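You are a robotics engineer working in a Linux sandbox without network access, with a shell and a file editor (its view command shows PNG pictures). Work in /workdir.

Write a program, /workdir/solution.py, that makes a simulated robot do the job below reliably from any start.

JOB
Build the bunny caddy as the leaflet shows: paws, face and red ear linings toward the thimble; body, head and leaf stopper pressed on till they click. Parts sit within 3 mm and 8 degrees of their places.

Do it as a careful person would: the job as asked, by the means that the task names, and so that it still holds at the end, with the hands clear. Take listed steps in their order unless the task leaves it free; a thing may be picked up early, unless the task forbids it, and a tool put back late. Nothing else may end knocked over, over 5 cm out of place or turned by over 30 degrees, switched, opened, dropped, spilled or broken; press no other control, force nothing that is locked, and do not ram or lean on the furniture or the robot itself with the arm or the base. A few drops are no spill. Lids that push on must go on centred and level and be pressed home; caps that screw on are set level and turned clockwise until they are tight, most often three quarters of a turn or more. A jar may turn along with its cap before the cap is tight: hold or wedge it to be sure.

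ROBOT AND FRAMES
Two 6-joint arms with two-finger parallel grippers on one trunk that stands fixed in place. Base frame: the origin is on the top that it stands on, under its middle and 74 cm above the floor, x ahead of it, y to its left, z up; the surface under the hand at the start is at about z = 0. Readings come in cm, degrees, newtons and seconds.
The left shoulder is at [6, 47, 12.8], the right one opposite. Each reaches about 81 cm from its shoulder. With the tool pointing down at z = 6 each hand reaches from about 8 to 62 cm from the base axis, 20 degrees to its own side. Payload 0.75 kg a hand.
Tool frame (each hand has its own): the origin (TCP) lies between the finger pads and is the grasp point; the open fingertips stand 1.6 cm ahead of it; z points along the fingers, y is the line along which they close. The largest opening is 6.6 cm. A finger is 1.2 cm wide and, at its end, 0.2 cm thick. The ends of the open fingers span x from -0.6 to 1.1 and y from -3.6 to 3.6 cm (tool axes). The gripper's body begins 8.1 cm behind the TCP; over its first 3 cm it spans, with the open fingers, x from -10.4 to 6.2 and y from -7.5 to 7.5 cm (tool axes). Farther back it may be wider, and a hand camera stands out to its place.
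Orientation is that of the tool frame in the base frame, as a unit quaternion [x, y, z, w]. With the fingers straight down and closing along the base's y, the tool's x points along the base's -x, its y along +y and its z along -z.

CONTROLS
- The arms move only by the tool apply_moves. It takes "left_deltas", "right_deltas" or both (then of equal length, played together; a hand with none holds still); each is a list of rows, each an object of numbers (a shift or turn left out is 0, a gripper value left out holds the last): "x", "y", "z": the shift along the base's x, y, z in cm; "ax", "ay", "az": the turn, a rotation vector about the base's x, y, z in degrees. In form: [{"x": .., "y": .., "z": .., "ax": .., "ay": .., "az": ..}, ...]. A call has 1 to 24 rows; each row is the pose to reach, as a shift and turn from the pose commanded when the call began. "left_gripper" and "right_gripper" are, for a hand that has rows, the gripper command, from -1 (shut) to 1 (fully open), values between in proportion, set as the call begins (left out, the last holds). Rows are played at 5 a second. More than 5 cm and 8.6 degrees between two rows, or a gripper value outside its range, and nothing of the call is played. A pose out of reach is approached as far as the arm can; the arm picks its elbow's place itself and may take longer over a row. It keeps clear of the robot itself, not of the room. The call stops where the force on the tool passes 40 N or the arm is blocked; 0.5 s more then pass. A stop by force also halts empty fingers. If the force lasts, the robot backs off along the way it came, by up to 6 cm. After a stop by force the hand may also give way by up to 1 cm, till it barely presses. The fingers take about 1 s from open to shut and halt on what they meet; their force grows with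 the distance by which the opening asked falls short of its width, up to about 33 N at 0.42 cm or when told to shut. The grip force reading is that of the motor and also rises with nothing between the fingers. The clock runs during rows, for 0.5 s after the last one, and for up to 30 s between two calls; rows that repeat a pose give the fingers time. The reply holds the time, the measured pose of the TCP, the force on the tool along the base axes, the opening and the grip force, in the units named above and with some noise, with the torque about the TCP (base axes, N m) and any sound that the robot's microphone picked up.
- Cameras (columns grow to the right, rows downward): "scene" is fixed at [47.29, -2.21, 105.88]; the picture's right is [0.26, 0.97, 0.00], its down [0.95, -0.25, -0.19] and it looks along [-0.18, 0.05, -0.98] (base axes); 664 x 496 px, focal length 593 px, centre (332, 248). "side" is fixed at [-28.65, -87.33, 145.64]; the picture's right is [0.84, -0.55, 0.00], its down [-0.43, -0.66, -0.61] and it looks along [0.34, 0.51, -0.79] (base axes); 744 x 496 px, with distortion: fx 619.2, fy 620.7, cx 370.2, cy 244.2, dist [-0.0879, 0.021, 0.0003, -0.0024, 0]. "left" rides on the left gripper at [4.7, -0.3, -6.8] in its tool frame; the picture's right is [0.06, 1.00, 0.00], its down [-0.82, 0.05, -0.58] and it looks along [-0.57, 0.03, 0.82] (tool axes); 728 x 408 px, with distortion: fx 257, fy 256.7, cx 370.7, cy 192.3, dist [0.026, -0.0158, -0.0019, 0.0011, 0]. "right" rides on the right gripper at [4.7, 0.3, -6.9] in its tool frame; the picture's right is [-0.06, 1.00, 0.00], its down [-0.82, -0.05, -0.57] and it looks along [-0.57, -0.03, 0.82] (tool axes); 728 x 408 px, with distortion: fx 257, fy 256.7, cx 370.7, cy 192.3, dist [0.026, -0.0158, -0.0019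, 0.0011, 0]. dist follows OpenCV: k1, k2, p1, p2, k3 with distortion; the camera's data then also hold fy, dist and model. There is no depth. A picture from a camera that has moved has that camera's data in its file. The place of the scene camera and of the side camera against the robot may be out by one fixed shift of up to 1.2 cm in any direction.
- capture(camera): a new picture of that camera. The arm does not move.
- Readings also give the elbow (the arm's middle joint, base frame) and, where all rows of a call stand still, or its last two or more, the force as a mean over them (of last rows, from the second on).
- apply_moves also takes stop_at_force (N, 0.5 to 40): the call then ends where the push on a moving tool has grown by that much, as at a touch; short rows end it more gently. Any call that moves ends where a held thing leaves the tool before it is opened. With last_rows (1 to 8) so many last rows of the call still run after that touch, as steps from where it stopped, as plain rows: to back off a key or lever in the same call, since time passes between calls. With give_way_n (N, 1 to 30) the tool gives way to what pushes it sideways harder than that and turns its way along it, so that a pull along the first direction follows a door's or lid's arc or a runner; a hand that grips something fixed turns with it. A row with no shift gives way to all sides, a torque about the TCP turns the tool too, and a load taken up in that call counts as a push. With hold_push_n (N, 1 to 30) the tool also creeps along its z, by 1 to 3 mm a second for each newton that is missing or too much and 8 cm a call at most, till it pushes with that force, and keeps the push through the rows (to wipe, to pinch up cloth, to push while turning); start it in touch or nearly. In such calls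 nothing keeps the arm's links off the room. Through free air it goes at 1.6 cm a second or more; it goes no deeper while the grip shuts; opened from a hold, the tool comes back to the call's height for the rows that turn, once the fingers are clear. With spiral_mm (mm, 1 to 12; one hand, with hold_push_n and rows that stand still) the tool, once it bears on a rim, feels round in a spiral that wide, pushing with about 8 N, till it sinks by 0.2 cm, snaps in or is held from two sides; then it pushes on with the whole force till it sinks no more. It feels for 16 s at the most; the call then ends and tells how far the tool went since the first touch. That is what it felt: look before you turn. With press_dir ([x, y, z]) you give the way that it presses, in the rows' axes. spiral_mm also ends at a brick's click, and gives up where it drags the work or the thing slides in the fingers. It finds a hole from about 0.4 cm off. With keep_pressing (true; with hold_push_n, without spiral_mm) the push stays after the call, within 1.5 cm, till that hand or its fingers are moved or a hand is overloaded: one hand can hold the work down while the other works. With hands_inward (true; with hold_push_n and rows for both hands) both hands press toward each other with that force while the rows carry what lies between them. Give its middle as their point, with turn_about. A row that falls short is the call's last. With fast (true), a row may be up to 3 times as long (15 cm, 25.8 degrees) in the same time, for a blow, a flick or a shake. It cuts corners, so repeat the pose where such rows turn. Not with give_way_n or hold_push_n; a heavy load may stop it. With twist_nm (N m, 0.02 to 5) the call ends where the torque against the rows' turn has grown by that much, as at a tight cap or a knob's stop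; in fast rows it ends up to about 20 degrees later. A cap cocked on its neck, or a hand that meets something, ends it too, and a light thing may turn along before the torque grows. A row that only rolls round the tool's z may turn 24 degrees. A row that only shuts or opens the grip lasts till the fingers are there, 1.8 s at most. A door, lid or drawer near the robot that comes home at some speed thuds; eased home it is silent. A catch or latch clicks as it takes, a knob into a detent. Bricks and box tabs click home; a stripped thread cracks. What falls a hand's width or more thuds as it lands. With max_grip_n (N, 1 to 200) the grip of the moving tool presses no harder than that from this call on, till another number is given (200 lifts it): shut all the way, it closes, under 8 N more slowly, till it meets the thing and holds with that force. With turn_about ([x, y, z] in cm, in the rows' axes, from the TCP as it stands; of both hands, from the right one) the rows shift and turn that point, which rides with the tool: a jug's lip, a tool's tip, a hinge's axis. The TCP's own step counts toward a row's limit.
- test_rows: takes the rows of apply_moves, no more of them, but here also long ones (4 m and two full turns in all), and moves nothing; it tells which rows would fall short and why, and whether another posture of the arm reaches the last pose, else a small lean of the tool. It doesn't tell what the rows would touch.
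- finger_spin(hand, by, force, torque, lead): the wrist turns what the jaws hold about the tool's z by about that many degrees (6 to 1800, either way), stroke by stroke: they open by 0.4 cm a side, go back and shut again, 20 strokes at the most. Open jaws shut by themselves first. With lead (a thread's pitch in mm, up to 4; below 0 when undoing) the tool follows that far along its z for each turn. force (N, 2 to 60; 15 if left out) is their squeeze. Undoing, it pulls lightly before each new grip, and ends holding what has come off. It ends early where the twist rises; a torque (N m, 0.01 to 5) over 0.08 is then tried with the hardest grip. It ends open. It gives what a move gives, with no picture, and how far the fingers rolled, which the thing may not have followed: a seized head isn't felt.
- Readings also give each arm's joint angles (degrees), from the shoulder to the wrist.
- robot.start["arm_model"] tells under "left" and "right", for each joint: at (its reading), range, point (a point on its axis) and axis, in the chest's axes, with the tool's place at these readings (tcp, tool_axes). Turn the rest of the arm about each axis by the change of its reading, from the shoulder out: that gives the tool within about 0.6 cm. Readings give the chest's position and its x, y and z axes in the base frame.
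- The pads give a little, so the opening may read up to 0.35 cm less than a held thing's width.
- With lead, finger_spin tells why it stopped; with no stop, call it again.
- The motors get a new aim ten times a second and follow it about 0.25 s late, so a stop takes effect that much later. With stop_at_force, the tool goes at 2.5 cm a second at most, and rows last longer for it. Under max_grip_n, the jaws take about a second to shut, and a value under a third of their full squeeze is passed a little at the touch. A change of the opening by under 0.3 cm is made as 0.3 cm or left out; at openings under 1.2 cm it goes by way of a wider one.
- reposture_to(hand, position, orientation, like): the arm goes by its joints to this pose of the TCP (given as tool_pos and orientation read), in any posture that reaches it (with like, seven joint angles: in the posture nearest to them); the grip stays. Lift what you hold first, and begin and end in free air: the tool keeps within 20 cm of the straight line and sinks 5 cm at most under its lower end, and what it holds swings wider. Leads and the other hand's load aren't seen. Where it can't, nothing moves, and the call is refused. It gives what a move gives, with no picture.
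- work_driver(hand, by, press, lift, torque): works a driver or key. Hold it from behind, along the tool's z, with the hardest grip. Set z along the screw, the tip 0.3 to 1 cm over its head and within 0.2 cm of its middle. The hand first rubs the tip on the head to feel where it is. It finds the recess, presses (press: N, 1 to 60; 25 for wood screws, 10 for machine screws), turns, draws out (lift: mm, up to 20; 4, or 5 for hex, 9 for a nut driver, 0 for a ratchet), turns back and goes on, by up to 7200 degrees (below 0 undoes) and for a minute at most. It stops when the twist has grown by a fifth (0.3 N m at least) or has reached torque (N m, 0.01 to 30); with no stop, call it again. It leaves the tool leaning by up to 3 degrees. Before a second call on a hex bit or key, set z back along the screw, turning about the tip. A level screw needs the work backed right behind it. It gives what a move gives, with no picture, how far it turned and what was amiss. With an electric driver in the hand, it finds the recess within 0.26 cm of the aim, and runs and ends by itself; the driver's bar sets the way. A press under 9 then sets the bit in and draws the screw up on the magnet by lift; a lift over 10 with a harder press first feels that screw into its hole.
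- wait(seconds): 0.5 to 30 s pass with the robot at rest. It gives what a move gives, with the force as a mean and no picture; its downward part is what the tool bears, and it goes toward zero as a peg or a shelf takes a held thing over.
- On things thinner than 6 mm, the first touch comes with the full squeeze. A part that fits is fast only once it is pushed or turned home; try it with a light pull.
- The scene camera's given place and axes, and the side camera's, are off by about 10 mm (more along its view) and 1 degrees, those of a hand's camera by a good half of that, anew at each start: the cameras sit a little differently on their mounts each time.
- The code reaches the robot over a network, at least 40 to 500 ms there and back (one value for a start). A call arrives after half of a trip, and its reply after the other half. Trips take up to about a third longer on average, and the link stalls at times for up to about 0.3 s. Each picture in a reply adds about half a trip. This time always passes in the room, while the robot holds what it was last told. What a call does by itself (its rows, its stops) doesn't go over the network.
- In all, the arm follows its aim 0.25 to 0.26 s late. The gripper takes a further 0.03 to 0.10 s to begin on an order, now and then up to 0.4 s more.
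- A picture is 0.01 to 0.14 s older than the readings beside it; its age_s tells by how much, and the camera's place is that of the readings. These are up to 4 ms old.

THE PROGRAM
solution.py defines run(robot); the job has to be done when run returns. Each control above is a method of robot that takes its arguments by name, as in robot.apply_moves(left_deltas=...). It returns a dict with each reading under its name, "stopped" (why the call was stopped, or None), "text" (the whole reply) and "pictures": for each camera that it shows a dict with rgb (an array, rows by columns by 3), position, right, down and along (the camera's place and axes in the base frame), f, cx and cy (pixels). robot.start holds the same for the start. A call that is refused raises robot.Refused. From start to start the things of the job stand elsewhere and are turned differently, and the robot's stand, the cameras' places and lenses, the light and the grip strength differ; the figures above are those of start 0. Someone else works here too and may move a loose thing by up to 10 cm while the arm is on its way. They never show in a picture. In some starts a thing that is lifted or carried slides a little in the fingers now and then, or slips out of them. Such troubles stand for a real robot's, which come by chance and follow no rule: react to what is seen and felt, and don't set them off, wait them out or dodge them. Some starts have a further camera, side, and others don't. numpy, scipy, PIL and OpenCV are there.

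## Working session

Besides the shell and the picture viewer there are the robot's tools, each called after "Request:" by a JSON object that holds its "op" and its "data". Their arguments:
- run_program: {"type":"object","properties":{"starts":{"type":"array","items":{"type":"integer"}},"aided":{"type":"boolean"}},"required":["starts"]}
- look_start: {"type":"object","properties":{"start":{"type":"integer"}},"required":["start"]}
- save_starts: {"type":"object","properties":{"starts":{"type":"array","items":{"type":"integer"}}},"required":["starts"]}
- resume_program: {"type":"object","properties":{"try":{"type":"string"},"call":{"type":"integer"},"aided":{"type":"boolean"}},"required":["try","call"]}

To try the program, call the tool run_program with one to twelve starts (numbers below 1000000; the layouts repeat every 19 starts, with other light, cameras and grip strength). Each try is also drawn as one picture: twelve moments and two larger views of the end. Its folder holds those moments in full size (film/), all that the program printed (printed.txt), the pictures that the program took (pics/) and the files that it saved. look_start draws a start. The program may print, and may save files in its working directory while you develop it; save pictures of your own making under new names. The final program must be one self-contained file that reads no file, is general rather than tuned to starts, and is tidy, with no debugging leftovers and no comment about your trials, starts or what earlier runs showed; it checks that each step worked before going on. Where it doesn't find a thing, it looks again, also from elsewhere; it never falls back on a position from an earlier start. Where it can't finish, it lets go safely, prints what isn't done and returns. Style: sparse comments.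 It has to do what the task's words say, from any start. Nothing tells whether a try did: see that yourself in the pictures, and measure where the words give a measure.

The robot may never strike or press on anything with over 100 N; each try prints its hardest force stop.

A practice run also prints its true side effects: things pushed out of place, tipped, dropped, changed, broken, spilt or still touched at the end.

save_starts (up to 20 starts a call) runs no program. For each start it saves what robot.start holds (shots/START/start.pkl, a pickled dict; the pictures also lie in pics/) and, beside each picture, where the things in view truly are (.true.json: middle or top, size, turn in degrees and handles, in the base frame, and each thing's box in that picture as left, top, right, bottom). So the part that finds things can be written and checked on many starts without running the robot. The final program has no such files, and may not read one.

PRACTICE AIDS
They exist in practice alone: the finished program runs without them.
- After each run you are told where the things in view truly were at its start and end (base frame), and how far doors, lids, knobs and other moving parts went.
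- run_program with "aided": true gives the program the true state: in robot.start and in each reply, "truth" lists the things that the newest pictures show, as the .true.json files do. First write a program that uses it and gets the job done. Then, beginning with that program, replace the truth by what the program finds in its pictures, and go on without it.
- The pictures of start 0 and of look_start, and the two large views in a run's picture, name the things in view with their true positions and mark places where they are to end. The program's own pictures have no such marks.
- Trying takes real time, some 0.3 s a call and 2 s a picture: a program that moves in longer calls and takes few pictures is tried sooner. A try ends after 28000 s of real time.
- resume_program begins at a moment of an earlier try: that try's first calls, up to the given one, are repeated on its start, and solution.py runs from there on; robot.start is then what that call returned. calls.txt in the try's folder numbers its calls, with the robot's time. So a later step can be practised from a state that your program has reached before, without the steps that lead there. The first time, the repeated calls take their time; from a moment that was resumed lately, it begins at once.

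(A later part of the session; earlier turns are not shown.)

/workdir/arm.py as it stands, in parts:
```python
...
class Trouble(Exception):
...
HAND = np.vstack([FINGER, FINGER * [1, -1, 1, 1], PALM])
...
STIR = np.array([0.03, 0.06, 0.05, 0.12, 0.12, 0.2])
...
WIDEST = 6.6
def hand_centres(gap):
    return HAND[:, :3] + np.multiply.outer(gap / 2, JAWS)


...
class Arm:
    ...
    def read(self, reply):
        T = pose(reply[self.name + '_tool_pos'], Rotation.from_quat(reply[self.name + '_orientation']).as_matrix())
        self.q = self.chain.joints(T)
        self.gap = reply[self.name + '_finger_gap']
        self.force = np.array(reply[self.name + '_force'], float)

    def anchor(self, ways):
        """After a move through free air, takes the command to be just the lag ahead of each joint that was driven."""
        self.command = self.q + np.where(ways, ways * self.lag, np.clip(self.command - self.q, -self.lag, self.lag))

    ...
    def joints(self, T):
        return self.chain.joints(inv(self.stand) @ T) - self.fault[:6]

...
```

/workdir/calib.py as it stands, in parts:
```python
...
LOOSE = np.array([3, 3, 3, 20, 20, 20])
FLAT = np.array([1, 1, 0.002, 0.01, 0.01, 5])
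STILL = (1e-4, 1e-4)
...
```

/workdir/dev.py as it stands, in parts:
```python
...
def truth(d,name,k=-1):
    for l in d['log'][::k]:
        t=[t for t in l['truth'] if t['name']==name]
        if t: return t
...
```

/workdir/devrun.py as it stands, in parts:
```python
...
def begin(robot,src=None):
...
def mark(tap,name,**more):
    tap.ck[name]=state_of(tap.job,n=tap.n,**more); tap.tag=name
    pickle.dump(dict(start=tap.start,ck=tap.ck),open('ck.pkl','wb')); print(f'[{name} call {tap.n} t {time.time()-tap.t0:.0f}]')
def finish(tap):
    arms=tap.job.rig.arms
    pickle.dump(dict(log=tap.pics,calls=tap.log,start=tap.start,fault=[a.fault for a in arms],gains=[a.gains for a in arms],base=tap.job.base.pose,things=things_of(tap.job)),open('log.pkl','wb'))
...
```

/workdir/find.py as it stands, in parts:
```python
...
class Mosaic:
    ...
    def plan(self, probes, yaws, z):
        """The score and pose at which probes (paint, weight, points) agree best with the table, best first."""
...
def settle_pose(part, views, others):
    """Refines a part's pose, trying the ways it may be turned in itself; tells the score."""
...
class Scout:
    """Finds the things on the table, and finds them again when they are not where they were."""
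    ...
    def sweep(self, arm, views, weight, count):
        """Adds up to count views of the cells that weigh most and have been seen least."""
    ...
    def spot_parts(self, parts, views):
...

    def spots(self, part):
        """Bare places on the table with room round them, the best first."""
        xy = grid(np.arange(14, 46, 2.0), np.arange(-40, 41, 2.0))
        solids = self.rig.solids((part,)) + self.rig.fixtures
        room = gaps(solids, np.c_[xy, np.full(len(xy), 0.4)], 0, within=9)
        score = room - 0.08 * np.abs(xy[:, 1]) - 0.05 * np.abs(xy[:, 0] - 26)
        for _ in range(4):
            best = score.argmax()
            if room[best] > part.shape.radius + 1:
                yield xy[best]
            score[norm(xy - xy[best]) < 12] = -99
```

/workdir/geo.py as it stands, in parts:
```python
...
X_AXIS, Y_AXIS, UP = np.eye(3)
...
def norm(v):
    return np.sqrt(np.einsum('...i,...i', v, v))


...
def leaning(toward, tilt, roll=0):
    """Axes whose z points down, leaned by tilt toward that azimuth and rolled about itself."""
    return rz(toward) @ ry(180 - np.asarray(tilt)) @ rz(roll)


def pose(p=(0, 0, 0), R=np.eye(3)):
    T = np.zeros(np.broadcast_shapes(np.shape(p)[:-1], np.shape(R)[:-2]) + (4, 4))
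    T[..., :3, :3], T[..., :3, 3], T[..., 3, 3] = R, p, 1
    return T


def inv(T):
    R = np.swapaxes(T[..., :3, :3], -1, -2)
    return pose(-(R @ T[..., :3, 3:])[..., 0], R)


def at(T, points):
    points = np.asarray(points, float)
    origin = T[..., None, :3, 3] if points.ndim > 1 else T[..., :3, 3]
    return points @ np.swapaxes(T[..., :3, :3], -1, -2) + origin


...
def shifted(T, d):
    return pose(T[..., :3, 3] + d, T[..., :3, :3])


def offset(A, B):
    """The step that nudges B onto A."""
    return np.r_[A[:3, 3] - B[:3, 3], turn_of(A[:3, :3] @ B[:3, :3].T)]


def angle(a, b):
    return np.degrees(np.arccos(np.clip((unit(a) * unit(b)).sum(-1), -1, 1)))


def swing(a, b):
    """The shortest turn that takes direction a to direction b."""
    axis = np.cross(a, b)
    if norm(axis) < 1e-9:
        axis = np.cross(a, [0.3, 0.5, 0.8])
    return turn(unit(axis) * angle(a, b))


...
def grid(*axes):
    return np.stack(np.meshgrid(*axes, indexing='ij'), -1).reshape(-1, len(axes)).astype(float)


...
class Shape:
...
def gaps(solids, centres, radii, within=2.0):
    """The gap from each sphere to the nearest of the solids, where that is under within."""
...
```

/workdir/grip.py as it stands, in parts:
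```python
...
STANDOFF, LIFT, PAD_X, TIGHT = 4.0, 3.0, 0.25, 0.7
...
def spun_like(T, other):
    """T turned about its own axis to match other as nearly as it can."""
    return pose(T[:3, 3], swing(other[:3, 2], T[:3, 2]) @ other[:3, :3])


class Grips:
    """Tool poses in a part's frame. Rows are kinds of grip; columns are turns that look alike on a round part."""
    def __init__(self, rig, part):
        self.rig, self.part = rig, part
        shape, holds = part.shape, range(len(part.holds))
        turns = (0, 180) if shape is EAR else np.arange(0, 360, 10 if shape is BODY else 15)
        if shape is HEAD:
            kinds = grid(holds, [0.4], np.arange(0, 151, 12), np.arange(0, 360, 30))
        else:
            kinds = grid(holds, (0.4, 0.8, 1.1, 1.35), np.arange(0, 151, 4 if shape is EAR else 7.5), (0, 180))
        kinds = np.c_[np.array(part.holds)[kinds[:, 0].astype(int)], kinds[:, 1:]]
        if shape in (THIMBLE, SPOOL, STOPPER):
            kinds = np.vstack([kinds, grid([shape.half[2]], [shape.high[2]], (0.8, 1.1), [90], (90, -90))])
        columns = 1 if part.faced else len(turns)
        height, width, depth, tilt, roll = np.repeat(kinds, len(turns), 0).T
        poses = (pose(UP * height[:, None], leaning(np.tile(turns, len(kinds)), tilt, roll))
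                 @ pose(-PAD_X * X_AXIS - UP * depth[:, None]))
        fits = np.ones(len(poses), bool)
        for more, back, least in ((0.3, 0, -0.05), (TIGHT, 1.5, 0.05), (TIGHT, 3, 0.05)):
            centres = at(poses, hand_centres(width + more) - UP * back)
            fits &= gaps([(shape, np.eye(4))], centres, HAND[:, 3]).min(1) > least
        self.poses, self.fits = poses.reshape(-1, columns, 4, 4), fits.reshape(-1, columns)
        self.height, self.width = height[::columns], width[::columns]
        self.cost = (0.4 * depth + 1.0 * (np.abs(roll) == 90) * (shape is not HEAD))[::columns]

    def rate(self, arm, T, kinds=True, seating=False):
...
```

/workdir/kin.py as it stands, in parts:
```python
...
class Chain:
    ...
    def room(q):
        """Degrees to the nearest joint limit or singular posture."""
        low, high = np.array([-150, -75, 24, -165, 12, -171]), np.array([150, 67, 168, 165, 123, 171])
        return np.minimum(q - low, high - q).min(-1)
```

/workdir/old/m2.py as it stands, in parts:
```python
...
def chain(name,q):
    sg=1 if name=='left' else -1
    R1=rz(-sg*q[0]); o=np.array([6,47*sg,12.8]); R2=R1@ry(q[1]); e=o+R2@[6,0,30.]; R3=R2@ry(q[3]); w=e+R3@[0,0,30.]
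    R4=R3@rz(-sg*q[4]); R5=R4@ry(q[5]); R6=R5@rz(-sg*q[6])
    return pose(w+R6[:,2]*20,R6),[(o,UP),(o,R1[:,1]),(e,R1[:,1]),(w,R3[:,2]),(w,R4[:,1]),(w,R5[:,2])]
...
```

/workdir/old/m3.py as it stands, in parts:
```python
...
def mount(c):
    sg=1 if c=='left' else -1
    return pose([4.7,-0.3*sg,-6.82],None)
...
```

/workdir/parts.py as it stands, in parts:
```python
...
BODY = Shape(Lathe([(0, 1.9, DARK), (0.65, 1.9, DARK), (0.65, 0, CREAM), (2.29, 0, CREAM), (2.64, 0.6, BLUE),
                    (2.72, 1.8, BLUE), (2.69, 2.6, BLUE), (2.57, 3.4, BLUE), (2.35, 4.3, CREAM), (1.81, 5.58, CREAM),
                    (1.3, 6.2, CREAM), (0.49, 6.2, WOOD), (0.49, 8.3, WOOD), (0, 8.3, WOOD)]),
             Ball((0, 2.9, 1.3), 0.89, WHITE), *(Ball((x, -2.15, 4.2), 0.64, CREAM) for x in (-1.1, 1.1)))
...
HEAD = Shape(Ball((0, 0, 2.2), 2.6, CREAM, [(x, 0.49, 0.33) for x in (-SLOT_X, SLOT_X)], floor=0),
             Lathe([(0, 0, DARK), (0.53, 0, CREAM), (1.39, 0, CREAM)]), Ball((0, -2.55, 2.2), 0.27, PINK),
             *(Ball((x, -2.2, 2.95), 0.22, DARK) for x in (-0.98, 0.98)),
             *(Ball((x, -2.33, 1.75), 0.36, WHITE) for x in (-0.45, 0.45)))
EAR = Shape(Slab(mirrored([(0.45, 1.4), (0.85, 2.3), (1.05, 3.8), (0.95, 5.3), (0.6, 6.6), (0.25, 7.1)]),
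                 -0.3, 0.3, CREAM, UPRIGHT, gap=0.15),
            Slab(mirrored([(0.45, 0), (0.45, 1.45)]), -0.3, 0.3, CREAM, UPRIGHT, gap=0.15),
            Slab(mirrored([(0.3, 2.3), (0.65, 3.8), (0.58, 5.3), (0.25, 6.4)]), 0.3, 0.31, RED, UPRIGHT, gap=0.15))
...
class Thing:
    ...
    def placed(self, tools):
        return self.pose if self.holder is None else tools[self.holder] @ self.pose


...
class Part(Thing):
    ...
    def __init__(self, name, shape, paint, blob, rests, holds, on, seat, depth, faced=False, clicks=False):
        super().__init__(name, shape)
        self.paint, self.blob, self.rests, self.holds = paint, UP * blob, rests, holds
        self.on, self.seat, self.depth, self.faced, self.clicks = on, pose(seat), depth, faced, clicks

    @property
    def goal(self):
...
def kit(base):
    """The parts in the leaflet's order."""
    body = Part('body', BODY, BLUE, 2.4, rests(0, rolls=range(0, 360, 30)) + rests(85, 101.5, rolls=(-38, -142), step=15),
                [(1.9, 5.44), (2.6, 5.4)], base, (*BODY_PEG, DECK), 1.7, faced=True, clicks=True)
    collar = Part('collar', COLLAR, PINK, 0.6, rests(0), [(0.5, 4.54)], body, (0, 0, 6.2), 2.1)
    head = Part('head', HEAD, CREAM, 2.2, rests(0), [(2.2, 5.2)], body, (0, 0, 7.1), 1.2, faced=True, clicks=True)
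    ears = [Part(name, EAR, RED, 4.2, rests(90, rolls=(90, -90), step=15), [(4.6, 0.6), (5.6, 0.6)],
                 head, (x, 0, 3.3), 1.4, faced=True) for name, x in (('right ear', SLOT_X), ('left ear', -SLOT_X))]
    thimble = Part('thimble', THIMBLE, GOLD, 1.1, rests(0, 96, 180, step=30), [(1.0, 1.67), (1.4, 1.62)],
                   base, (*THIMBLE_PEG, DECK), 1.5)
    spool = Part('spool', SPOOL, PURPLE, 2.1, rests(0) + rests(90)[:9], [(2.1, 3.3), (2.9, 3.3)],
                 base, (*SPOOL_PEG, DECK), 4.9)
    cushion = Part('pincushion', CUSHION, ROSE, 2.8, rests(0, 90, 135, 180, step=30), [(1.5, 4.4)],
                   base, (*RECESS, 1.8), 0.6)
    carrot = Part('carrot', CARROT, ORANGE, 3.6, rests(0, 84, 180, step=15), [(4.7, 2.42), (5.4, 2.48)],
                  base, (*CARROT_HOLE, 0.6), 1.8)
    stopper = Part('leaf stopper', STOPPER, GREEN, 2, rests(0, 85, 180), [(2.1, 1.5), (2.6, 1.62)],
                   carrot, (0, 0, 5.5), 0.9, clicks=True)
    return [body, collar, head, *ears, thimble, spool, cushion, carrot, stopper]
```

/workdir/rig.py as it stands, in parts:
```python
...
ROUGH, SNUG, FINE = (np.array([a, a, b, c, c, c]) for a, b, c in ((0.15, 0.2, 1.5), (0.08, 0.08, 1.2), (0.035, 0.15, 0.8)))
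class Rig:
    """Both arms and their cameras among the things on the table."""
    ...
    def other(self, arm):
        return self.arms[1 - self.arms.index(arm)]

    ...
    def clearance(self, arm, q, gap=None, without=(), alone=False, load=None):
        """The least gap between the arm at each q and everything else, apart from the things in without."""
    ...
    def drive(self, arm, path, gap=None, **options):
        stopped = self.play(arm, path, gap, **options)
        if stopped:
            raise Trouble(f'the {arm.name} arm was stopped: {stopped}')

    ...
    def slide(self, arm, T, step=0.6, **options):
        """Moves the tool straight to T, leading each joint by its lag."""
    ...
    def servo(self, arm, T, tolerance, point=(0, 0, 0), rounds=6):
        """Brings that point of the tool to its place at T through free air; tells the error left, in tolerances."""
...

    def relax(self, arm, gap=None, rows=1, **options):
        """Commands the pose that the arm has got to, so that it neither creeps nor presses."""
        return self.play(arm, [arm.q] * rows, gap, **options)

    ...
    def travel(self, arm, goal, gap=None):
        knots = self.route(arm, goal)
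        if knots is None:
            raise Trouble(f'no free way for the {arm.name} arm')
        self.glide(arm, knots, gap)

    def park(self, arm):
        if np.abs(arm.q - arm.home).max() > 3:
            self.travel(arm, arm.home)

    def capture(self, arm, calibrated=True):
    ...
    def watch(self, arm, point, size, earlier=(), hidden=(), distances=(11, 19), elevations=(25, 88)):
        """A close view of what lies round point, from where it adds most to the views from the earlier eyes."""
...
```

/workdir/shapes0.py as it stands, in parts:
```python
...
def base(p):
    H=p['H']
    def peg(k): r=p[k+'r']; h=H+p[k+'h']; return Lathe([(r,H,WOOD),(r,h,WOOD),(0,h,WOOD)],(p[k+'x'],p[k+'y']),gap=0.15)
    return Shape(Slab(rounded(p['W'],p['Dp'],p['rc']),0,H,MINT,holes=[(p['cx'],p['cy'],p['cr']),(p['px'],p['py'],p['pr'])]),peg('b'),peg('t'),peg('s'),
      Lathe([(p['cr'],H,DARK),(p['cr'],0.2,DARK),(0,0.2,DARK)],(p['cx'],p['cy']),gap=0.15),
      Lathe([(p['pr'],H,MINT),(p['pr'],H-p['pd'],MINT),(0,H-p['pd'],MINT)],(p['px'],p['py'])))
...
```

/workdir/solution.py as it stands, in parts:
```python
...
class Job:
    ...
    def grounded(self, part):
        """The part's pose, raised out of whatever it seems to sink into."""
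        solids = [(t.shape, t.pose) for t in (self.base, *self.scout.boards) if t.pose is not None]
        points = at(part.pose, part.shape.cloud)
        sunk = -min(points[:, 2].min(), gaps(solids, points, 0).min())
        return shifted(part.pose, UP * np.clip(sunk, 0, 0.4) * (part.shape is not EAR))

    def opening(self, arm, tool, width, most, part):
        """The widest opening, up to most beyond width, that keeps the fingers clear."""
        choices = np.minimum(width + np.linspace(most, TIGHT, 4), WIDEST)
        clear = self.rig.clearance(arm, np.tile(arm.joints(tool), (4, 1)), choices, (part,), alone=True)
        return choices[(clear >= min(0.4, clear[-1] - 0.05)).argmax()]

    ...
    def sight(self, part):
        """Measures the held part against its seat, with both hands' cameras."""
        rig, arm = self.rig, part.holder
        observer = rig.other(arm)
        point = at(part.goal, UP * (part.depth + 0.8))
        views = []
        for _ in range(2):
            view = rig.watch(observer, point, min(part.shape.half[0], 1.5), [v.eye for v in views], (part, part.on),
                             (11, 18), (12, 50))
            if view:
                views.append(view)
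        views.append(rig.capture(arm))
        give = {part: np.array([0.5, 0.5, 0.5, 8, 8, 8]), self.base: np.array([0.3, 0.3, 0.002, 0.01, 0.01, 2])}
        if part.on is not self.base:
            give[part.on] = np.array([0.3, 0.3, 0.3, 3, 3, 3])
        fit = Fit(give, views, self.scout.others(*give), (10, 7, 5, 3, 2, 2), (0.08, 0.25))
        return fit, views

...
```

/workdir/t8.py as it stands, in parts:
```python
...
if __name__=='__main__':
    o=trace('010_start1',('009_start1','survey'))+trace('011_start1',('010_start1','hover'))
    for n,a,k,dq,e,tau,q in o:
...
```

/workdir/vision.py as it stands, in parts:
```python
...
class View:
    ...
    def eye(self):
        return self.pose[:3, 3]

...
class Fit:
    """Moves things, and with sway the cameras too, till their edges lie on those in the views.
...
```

Request:
{"op": "resume_program", "data": {"try": "010_start1", "call": 111}}

```text
start 1: the program ran to its end; ended at 303 s after 59 calls; force stops 0; side effects: bn body is still touched; picture: runs/014_start1/film.png
truly, at the start (base frame, cm): caddy base middle [26.7, 2.9, 3.7], turned -98.0 degrees; bunny collar middle [29.0, 33.6, 1.3], turned -85.0 degrees; wooden ear middle [37.2, 37.4, 4.4], turned -85.0 degrees; wooden ear middle [37.8, 30.4, 4.4], turned -85.0 degrees; pincushion middle [39.7, -2.2, 2.0], turned 31.0 degrees; wooden spool middle [26.9, -33.7, 2.9], turned 126.0 degrees; thimble middle [31.2, -45.5, 1.1], turned 41.0 degrees; carrot needle tube middle [41.7, 11.9, 3.2], turned -154.0 degrees; bunny body middle [16.2, 24.1, 2.0], turned -153.0 degrees; bunny head middle [21.7, 48.2, 2.4], turned 151.0 degrees; leaf stopper middle [13.8, -17.8, 0.8], turned 81.0 degrees; caddy notions parts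 board middle [27.7, -25.5, 1.2], turned -90.0 degrees; leaflet middle [56.7, -1.5, 13.3], turned -87.0 degrees; bunny parts board middle [30.5, 33.3, 1.1], turned -85.0 degrees
truly, at the end (base frame, cm): caddy base middle [26.7, 2.9, 3.7], turned -98.0 degrees; bunny collar middle [29.0, 33.6, 1.3], turned -85.0 degrees; wooden ear middle [37.2, 37.4, 4.4], turned -85.0 degrees; wooden ear middle [37.8, 30.4, 4.4], turned -85.0 degrees; pincushion middle [39.7, -2.2, 2.0], turned 31.0 degrees; wooden spool middle [26.9, -33.7, 2.9], turned 126.0 degrees; thimble middle [31.2, -45.5, 1.1], turned 41.0 degrees; carrot needle tube middle [41.7, 11.9, 3.2], turned -154.0 degrees; bunny body middle [28.8, 2.6, 8.7], turned -99.0 degrees; bunny head middle [21.7, 48.2, 2.4], turned 151.0 degrees; leaf stopper middle [13.8, -17.8, 0.8], turned 81.0 degrees; leaflet middle [56.7, -1.5, 13.3], turned -87.0 degrees; caddy notions parts board middle [27.7, -25.5, 1.2], turned -90.0 degrees; bunny parts board middle [30.5, 33.3, 1.1], turned -85.0 degrees
0.9 1 [0.   0.13 0.02] [ 0.5 -0.5 -0.1] 3.6
0.6 1 [-0.01 -0.02  0.07] [-0.1  0.2 -0.1] 0.6
0.35 3 [-0.02  0.01 -0.13] [-0.4  0.5 -0.5] 0.9
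0.15 0 [-0.02  0.01  0.07] [-0.4  0.5 -0.5] 0.7
0.9 1 [ 0.07 -0.1  -0.13] [-0.1  0.6  0.2] 2.9
0.6 1 [-0.06  0.04  0.12] [-0.   0.9  0.6] 1.6
0.35 3 [-0.01  0.    0.03] [-0.2  0.7  0.5] 0.9
0.15 1 [0.01 0.02 0.09] [0.1 0.7 0.4] 0.9
0.9 1 [0.02 0.15 0.2 ] [-0.1 -0.1  0.1] 4.3
0.6 1 [ 0.   -0.13  0.33] [-0.9  0.3 -0.3] 3.8
0.35 4 [-0.03  0.05 -0.14] [-0.1  0.2 -0.2] 1.5
0.15 4 [ 0.02 -0.11 -0.07] [-0.5  0.1 -0.5] 3.0
0.9 1 [-0.05  0.04  0.02] [ 0.3 -0.2  0.1] 1.4
0.6 1 [ 0.04 -0.02  0.28] [-0.1 -0.1  0.1] 1.9
0.35 4 [-0.01 -0.01 -0.05] [0.1 0.9 0.1] 1.1
0.15 3 [ 0.03 -0.02  0.02] [0.  0.1 0.2] 1.0
0.9 1 [ 0.05  0.02 -0.16] [0.1 0.3 0.3] 1.4
0.6 1 [0.   0.02 0.15] [0.  0.5 0.4] 1.0
0.35 4 [-0.04  0.02 -0.04] [-0.3  1.  -0. ] 1.2
0.15 4 [ 0.02 -0.1   0.11] [-0.7  1.1 -0.8] 2.9
[0.17 0.85 0.35 0.16 0.19 0.15]
```

```bash
cd /workdir && cat > job.py <<'EOF'
from grip import *


# ---------------------------------------------------------------- the job

class Job:
    def __init__(self, robot):
        self.rig = Rig(robot)
        self.scout = Scout(self.rig)
        self.base, self.parts = self.scout.base, self.scout.parts
        self.done = []

    def grounded(self, part):
        """The part's pose, raised out of whatever it seems to sink into."""
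        solids = [(t.shape, t.pose) for t in (self.base, *self.scout.boards) if t.pose is not None]
        points = at(part.pose, part.shape.cloud)
        sunk = -min(points[:, 2].min(), gaps(solids, points, 0).min())
        return shifted(part.pose, UP * np.clip(sunk, 0, 0.4) * (part.shape is not EAR))

    def opening(self, arm, tool, width, most, part):
        """The widest opening, up to most beyond width, that keeps the fingers clear."""
        choices = np.minimum(width + np.linspace(most, TIGHT, 4), WIDEST)
        clear = self.rig.clearance(arm, np.tile(arm.joints(tool), (4, 1)), choices, (part,), alone=True)
        return choices[(clear >= min(0.4, clear[-1] - 0.05)).argmax()]

    def confirm(self, part, views):
        """Refines the part's pose in fresh views; forgets it if the last of them doesn't show it there."""
        before, others = part.pose, self.scout.others(part)
        settle_pose(part, views, others)
        T = part.pose if part.faced else spun_like(part.pose, before)
        fit = Fit({part: LOOSE / 100}, views[-1:], others, (3, 2))
        part.pose = T
        if fit.score[part] < 0.3:
            part.pose = before
            self.scout.forget(part)
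            raise Trouble(f'the {part.name} is not where it was')

    def pick(self, grips, move):
        """Takes the part up; tells False if it lies too differently from what the move was planned for."""
        rig, part, arm = self.rig, grips.part, move.arm
        rig.park(rig.other(arm))
        grip, width = inv(self.grounded(part)) @ move.pick, grips.width[move.kind]
        ready = move.pick @ pose(-UP * STANDOFF)
        view = rig.watch(arm, at(part.pose, part.shape.middle), part.shape.half.min(), [at(ready, arm.mount[:3, 3])], (part,))
        rig.travel(arm, arm.joints(ready), self.opening(arm, move.pick, width, 1.9, part))
        rig.relax(arm)
        self.confirm(part, [view] * (view is not None) + [rig.capture(arm)])
        tool = part.pose @ grip
        change = offset(tool, move.pick)
        if norm(change[:3]) > 0.7 or norm(change[3:]) > 8:
            return False
        rig.servo(arm, tool @ pose(-UP * 2.6), ROUGH, rounds=3)
        rig.servo(arm, tool @ pose(-UP * 0.6), SNUG, rounds=3)
        rig.servo(arm, tool, SNUG, rounds=3)
        rig.relax(arm, 0, rows=4)
        if not width - 0.6 < arm.gap < width + 0.35:
            self.let_go(arm, part)
            return False
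        held, contact = inv(arm.tool()) @ part.pose, UP * grips.height[move.kind]
        R = held[:3, :3]
        if part.shape is not HEAD:
            R = swing(R @ grip[:3, 1], Y_AXIS) @ R
        part.pose, part.holder, arm.load = pose(at(held, contact) * [1, 0, 1] - R @ contact, R), arm, part
        move.rest = move.place @ inv(grip)
        arm.anchor(rig.slide(arm, shifted(arm.tool(), UP * LIFT)))
        return True

    def let_go(self, arm, part):
        """Opens the hand and draws it back."""
        rig = self.rig
        part.pose, part.holder, arm.load = part.placed(rig.tools()), None, None
        rig.relax(arm, rows=2)
        rig.relax(arm, self.opening(arm, arm.tool(), arm.gap + 0.2, 1.4, part), rows=3)
        arm.anchor(rig.slide(arm, arm.tool() @ pose(-UP * STANDOFF)))

    def over(self, part, goal, height, like):
        """The tool pose that holds the part that high above goal."""
        goal = goal if part.faced else spun_like(goal, like @ part.pose)
        return shifted(goal, UP * height) @ inv(part.pose)

    def put_down(self, part, move):
        rig, arm = self.rig, part.holder
        rig.travel(arm, arm.joints(self.over(part, move.rest, LIFT, move.place)))
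        rig.relax(arm)
        held = part.pose
        if Fit({part: IN_HAND}, [rig.capture(arm)], self.scout.others(part), (10, 7, 5, 3, 2), STILL).score[part] < 0.4:
            part.pose = held
        rig.servo(arm, self.over(part, move.rest, 0.8, move.place), ROUGH, rounds=2)
        rig.sink(arm, self.over(part, move.rest, 0, move.place), -0.35, 3)
        self.let_go(arm, part)

    def measure(self, part, views, give):
        """Fits the part, the base and what the part goes on together; tells the part's score."""
        before, spin = self.base.pose, part.pose
        give = {part: give, self.base: FLAT * [0.5, 0.5, 1, 1, 1, 0.5]}
        if part.on is not self.base:
            give[part.on] = np.array([0.3, 0.3, 0.05, 1.5, 1.5, 3])
        fit = Fit(give, views, self.scout.others(*give), (10, 7, 5, 3, 2, 2), (0.08, 0.25))
        for thing in self.done:
            if thing not in give:
                thing.pose = self.base.pose @ inv(before) @ thing.pose
        if not part.faced:
            part.pose = spun_like(part.pose, spin)
        self.fit = fit
        return fit.score[part]

    def sight(self, part):
        """Measures the held part against its seat, with both hands' cameras."""
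        rig, arm = self.rig, part.holder
        point = at(part.goal, UP * (part.depth + 1))
        views = []
        for _ in range(2):
            view = rig.watch(rig.other(arm), point, min(part.shape.half[0], 1.5), [v.eye for v in views], (part, part.on),
                             (11, 20), (12, 55))
            views += [view] * (view is not None)
        return self.measure(part, views + [rig.capture(arm)], IN_HAND)

    def insert(self, part, move):
        rig, arm = self.rig, part.holder

        def above(height):
            return self.over(part, part.goal, height, move.place)

        rig.travel(arm, arm.joints(above(part.depth + LIFT)))
        for _ in range(5):
            rig.servo(arm, above(part.depth + 1.1), ROUGH, rounds=2)
            rig.relax(arm)
            held = part.pose
            if self.sight(part) < 0.25:
                raise Trouble(f'the {part.name} is not seen in the hand')
            change = offset(part.pose, held)
            if norm(change[:3]) > 0.6 or norm(change[3:]) > 7:
                continue
            tip = part.pose[:3, 3]
            for height, rounds in ((0.8, 1), (0.5, 2), (0.25, 7)):
                rig.servo(arm, above(part.depth + height), FINE, tip, rounds)
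            if rig.sink(arm, above(0), part.depth - 0.4, 5) < part.depth - 0.3:
                rig.heard.clear()
                rig.sink(arm, above(0), -0.35, 20 if part.clicks else 7)
                part.clicked = any('snap' in sound or 'click' in sound for sound in rig.heard)
                self.let_go(arm, part)
                return
        raise Trouble(f'the {part.name} would not go on')

    def misfit(self, part):
        """How far the part is from its seat, in cm and degrees."""
        error = offset(part.pose, part.goal if part.faced else spun_like(part.goal, part.pose))
        return norm(error[:3]), norm(error[3:])

    def inspect(self, part):
        self.measure(part, [self.rig.capture(arm) for arm in self.rig.arms], IN_HAND)

    def press(self, part):
        """Presses on the part's top with shut fingertips till it clicks."""
        rig = self.rig
        toward, tilt, roll = grid(np.arange(0, 360, 15), np.arange(0, 51, 5), (0, 180)).T
        tip = np.c_[PAD_X + 0.4 * np.cos(np.radians(roll)) * np.minimum(tilt / 10, 1), 0 * tilt, 1.6 + 0 * tilt]
        tools = pose(at(part.pose, UP * part.shape.high[2]), leaning(toward, tilt, roll)) @ pose(-tip)
        scores = []
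        for arm in rig.arms:
            q = arm.joints(np.stack([shifted(tools, UP * h) for h in (-0.5, LIFT)]))
            clear = rig.clearance(arm, q[0], 0, (part,), alone=True)
            scores.append(np.minimum(arm.chain.room(q).min(0), 20) - tilt / 2 - 99 * (clear < 0.2))
        side, best = np.unravel_index(np.argmax(scores), np.shape(scores))
        arm, tool = rig.arms[side], tools[best]
        rig.park(rig.other(arm))
        rig.travel(arm, arm.joints(shifted(tool, UP * LIFT)), 0)
        for height in (1, 0.4):
            rig.servo(arm, shifted(tool, UP * height), SNUG, tip[best])
        rig.heard.clear()
        rig.sink(arm, tool, -1.2, 32)
        part.clicked = any('snap' in sound or 'click' in sound for sound in rig.heard)
        rig.relax(arm)
        arm.anchor(rig.slide(arm, shifted(tool, UP * LIFT)))


IN_HAND = np.array([0.5, 0.5, 0.5, 8, 8, 8])
EOF
python - <<'EOF'
s=open('rig.py').read()
s=s.replace('''    def relax(self''','''    def sink(self, arm, T, floor, force):
        """Lowers the tool along the upright through T till it is at floor above T, bears that force or hears a sound.

        Tells the height above T that it got to.
        """
        def height():
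            return arm.tool()[2, 3] - T[2, 3]

        aim, heard = height(), len(self.heard)
        rate = arm.joints(shifted(T, UP * (aim - 0.5))) - arm.joints(shifted(T, UP * aim))
        lead = np.where(np.abs(rate) > 2 * STIR, np.sign(rate) * arm.lag, np.clip(arm.command - arm.q, -arm.lag, arm.lag))
        while height() > floor and height() - aim < 0.4 + 0.12 * force and len(self.heard) == heard:
            step = 0.5 if height() > floor + 1.2 else 0.25
            path = arm.joints(shifted(T, UP * (aim - step * np.array([[0.5], [1], [1], [1]])))) + lead
            aim -= step
            self.drive(arm, path)
            if arm.force[2] > force + 3 and height() - aim > 0.2:
                break
        return height()

    def relax(self''')
open('rig.py','w').write(s)
s=open('arm.py').read()
s=s.replace("self.force = np.array(reply[self.name + '_force'], float)","self.force = np.array(reply.get(self.name + '_mean force', reply[self.name + '_force']), float)")
open('arm.py','w').write(s)
s=open('parts.py').read()
s=s.replace("[(1.9, 5.44), (2.6, 5.4)]","[(1.3, 5.38), (1.9, 5.44), (2.6, 5.4)]")
s=s.replace("pose(seat), depth, faced, clicks\n","pose(seat), depth, faced, clicks\n        self.clicked, self.last = False, None\n")
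open('parts.py','w').write(s)
s=open('grip.py').read()
s=s.replace('''        self.poses, self.fits =''','''        cost = 0.4 * depth + 1.0 * (np.abs(roll) == 90) * (shape is not HEAD)
        if shape is BODY:
            knobs = [(Shape(*shape.pieces[1:]), np.eye(4))]
            cost += 5 * np.maximum(0.1 - gaps(knobs, at(poses, hand_centres(width - 0.25)), HAND[:, 3]).min(1), 0)
        self.poses, self.fits =''')
s=s.replace('''        self.height, self.width = height[::columns], width[::columns]
        self.cost = (0.4 * depth + 1.0 * (np.abs(roll) == 90) * (shape is not HEAD))[::columns]
''','''        self.height, self.width, self.cost = height[::columns], width[::columns], cost[::columns]
''')
open('grip.py','w').write(s)
s=open('find.py').read()
s=s.replace('''    def spots(self''','''    def forget(self, part):
        part.last = at(part.placed(self.rig.tools()), part.shape.middle)
        if part.holder:
            part.holder.load = None
        part.pose = part.holder = None

    def find(self, part):
        """Looks for a lost part, first near where it was last."""
        rig, views = self.rig, []
        for arm in rig.arms:
            rig.park(arm)
        rig.unknown.append(self.CLUTTER)
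        away = norm(self.cells[:, :2] - part.last[:2]) if part.last is not None else 0 * self.cells[:, 0]
        for reach, count in ((10, 3), (22, 3), (200, 7), (200, 4)):
            weight = np.exp(-(away / reach) ** 2)
            for arm in sorted(rig.arms, key=lambda arm: -arm.chain.side * (weight @ self.cells[:, 1]))[:1 + (reach > 10)]:
                self.sweep(arm, views, weight, count)
            self.spot_parts([part], views)
            if part.pose is not None:
                break
        rig.unknown.remove(self.CLUTTER)
        if part.pose is None:
            raise Trouble(f'the {part.name} was not found')

    def spots(self''')
open('find.py','w').write(s)
EOF
cat >> devrun.py <<'EOF'
def instrument(tap,job):
    "dev logging to a file"
    rig=job.rig; F=open('dev.txt','w',buffering=1)
    def say(*a): print(f'{tap.n:4d} p{len(tap.pics):<3d}',*a,file=F)
    tap.say=say
    def wrap_(obj,name,after):
        f=getattr(obj,name)
        def g(*a,**k):
            n=tap.n; pre=[t.pose for t in a if isinstance(t,Thing)]
            try: r=f(*a,**k)
            except Trouble as e: say(name,'TROUBLE',e); raise
            after(r,n,pre,*a,**k); return r
        setattr(obj,name,g)
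    def tr(p):
        t=tap.truth.get(TN.get(p.name)); return (t['centre'],t['yaw'],t['tilt']) if t else ''
    wrap_(rig,'servo',lambda r,n,pre,arm,T,tol,point=(0,0,0),rounds=0: say('  servo',tap.n-n,at(arm.tool(),point)-at(T,point),offset(arm.tool(),T)[3:].round(1)) if r>1.5 or tol is FINE and rounds>3 else None)
    wrap_(rig,'sink',lambda r,n,pre,arm,T,floor,force: say(f'  sink to {floor:.2f} F{force}: {r:.2f}',offset(arm.tool(),T)[[0,1,3,4,5]].round(2),'Fz',[round(c['r'].get(arm.name+'_mean force',[0,0,0])[2]) for c in tap.log[len(tap.log)-(tap.n-n):]],'z',[round(c['r'][arm.name+'_tool_pos'][2]-tap.log[-1]['r'][arm.name+'_tool_pos'][2]+r,2) for c in tap.log[len(tap.log)-(tap.n-n):]],rig.heard))
    wrap_(job,'measure',lambda r,n,pre,p,views,give: say('  measure',len(views),np.array([*job.fit.score.values()]),'n',int(job.fit.count[p]),'d',offset(p.pose,pre[0]),'sd',np.sqrt(np.diag(job.fit.spread[p]))))
    wrap_(job,'confirm',lambda r,n,pre,p,views: say('  confirm',len(views),offset(p.pose,pre[0]),'at',at(p.pose,p.shape.middle).round(1),tr(p)))
    wrap_(job,'pick',lambda r,n,pre,g,m: say('pick',g.part.name,r,m.arm.name,'seat' if m.seating else 'REST',f'score {m.score:.1f} tilts {angle(m.pick[:3,2],-UP):.0f} {angle(m.place[:3,2],-UP):.0f} h {g.height[m.kind]} cost {g.cost[m.kind]:.2f} w {g.width[m.kind]} gap {m.arm.gap}'))
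    wrap_(job,'inspect',lambda r,n,pre,p: say('inspect',p.name,'rel',offset(inv(p.on.pose)@p.pose,p.seat) if p.faced else (inv(p.on.pose)@p.pose)[:3,3]-p.seat[:3,3],np.array(job.misfit(p)),p.clicked,tr(p)))
    for nm in('put_down','insert','press'): wrap_(job,nm,lambda r,n,pre,p,*a,nm=nm: say(nm,p.name))
    wrap_(job.scout,'find',lambda r,n,pre,p: say('find',p.name,at(p.pose,p.shape.middle).round(1),tr(p)))
TN={'body':'bunny body','collar':'bunny collar','head':'bunny head','thimble':'thimble','spool':'wooden spool','pincushion':'pincushion','carrot':'carrot needle tube','leaf stopper':'leaf stopper','left ear':'wooden ear','right ear':'wooden ear','base':'caddy base'}
EOF
cat > d1.py <<'EOF'
from devrun import *
def run(robot):
    tap,job=begin(robot,('009_start1','survey')); rig=job.rig; instrument(tap,job)
    try:
        for part in job.parts:
            if part in job.done: continue
            grips=Grips(rig,part)
            for k in range(5):
                move=plan(grips,job.grounded(part),job.scout.spots(part))
                if not job.pick(grips,move): continue
                if not move.seating: job.put_down(part,move); continue
                job.insert(part,move); job.inspect(part)
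                if part.clicks and not part.clicked: job.press(part)
                break
            job.done.append(part); mark(tap,part.name)
    finally: finish(tap)
EOF
./b devrun.py d1.py
```

```text
(no output)
```

Request:
{"op": "resume_program", "data": {"try": "009_start1", "call": 72, "aided": true}}

```text
start 1: the program crashed; ended at 729 s after 327 calls; force stops 0; side effects: none; picture: runs/015_start1/film.png
truly, at the start (base frame, cm): caddy base middle [26.7, 2.9, 3.7], turned -98.0 degrees; bunny collar middle [29.0, 33.6, 1.3], turned -85.0 degrees; wooden ear middle [37.2, 37.4, 4.4], turned -85.0 degrees; wooden ear middle [37.8, 30.4, 4.4], turned -85.0 degrees; pincushion middle [39.7, -2.2, 2.0], turned 31.0 degrees; wooden spool middle [26.9, -33.7, 2.9], turned 126.0 degrees; thimble middle [31.2, -45.5, 1.1], turned 41.0 degrees; carrot needle tube middle [41.7, 11.9, 3.2], turned -154.0 degrees; bunny body middle [16.2, 24.1, 2.0], turned -153.0 degrees; bunny head middle [21.7, 48.2, 2.4], turned 151.0 degrees; leaf stopper middle [13.8, -17.8, 0.8], turned 81.0 degrees; caddy notions parts board middle [27.7, -25.5, 1.2], turned -90.0 degrees; leaflet middle [56.7, -1.5, 13.3], turned -87.0 degrees; bunny parts board middle [30.5, 33.3, 1.1], turned -85.0 degrees
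truly, at the end (base frame, cm): caddy base middle [26.7, 2.9, 3.7], turned -98.0 degrees; bunny collar middle [28.5, 2.7, 9.0], turned 54.0 degrees; wooden ear middle [37.8, -10.6, 0.7], turned 2.0 degrees; wooden ear middle [21.9, -12.8, 1.5], turned 98.0 degrees; pincushion middle [39.7, -2.2, 2.0], turned 31.0 degrees; wooden spool middle [26.9, -33.7, 2.9], turned 126.0 degrees; thimble middle [31.2, -45.5, 1.1], turned 41.0 degrees; carrot needle tube middle [41.7, 11.9, 3.2], turned -154.0 degrees; bunny body middle [29.0, 2.6, 6.5], turned -95.0 degrees; bunny head middle [28.5, 2.8, 12.2], turned -102.0 degrees; leaf stopper middle [13.8, -17.8, 0.8], turned 81.0 degrees; doll quilt middle [27.7, -53.0, 1.5], its own corners [[26.4, -56.4, 0.1], [20.1, -52.1, 0.1], [42.5, -51.2, 0.1], [37.3, -64.5, 0.1]], 26% lying open; caddy notions parts board middle [27.7, -25.5, 1.2], turned -90.0 degrees; bunny parts board middle [30.5, 33.2, 1.1], turned -84.0 degrees
[body call 165 t 159]
[collar call 214 t 242]
[head call 298 t 403]
[right ear call 346 t 475]
[left ear call 391 t 543]
Traceback (most recent call last):
  File "solution.py", line 1985, in run
    if not job.pick(grips,move): continue
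           ~~~~~~~~^^^^^^^^^^^^
  File "solution.py", line 1960, in g
    try: r=f(*a,**k)
           ~^^^^^^^^
  File "solution.py", line 1770, in pick
    self.confirm(part, [view] * (view is not None) + [rig.capture(arm)])
    ~~~~~~~~~~~~^^^^^^^^^^^^^^^^^^^^^^^^^^^^^^^^^^^^^^^^^^^^^^^^^^^^^^^^
  File "solution.py", line 1960, in g
    try: r=f(*a,**k)
           ~^^^^^^^^
  File "solution.py", line 1759, in confirm
    raise Trouble(f'the {part.name} is not where it was')
<run_path>.Trouble: the thimble is not where it was
```

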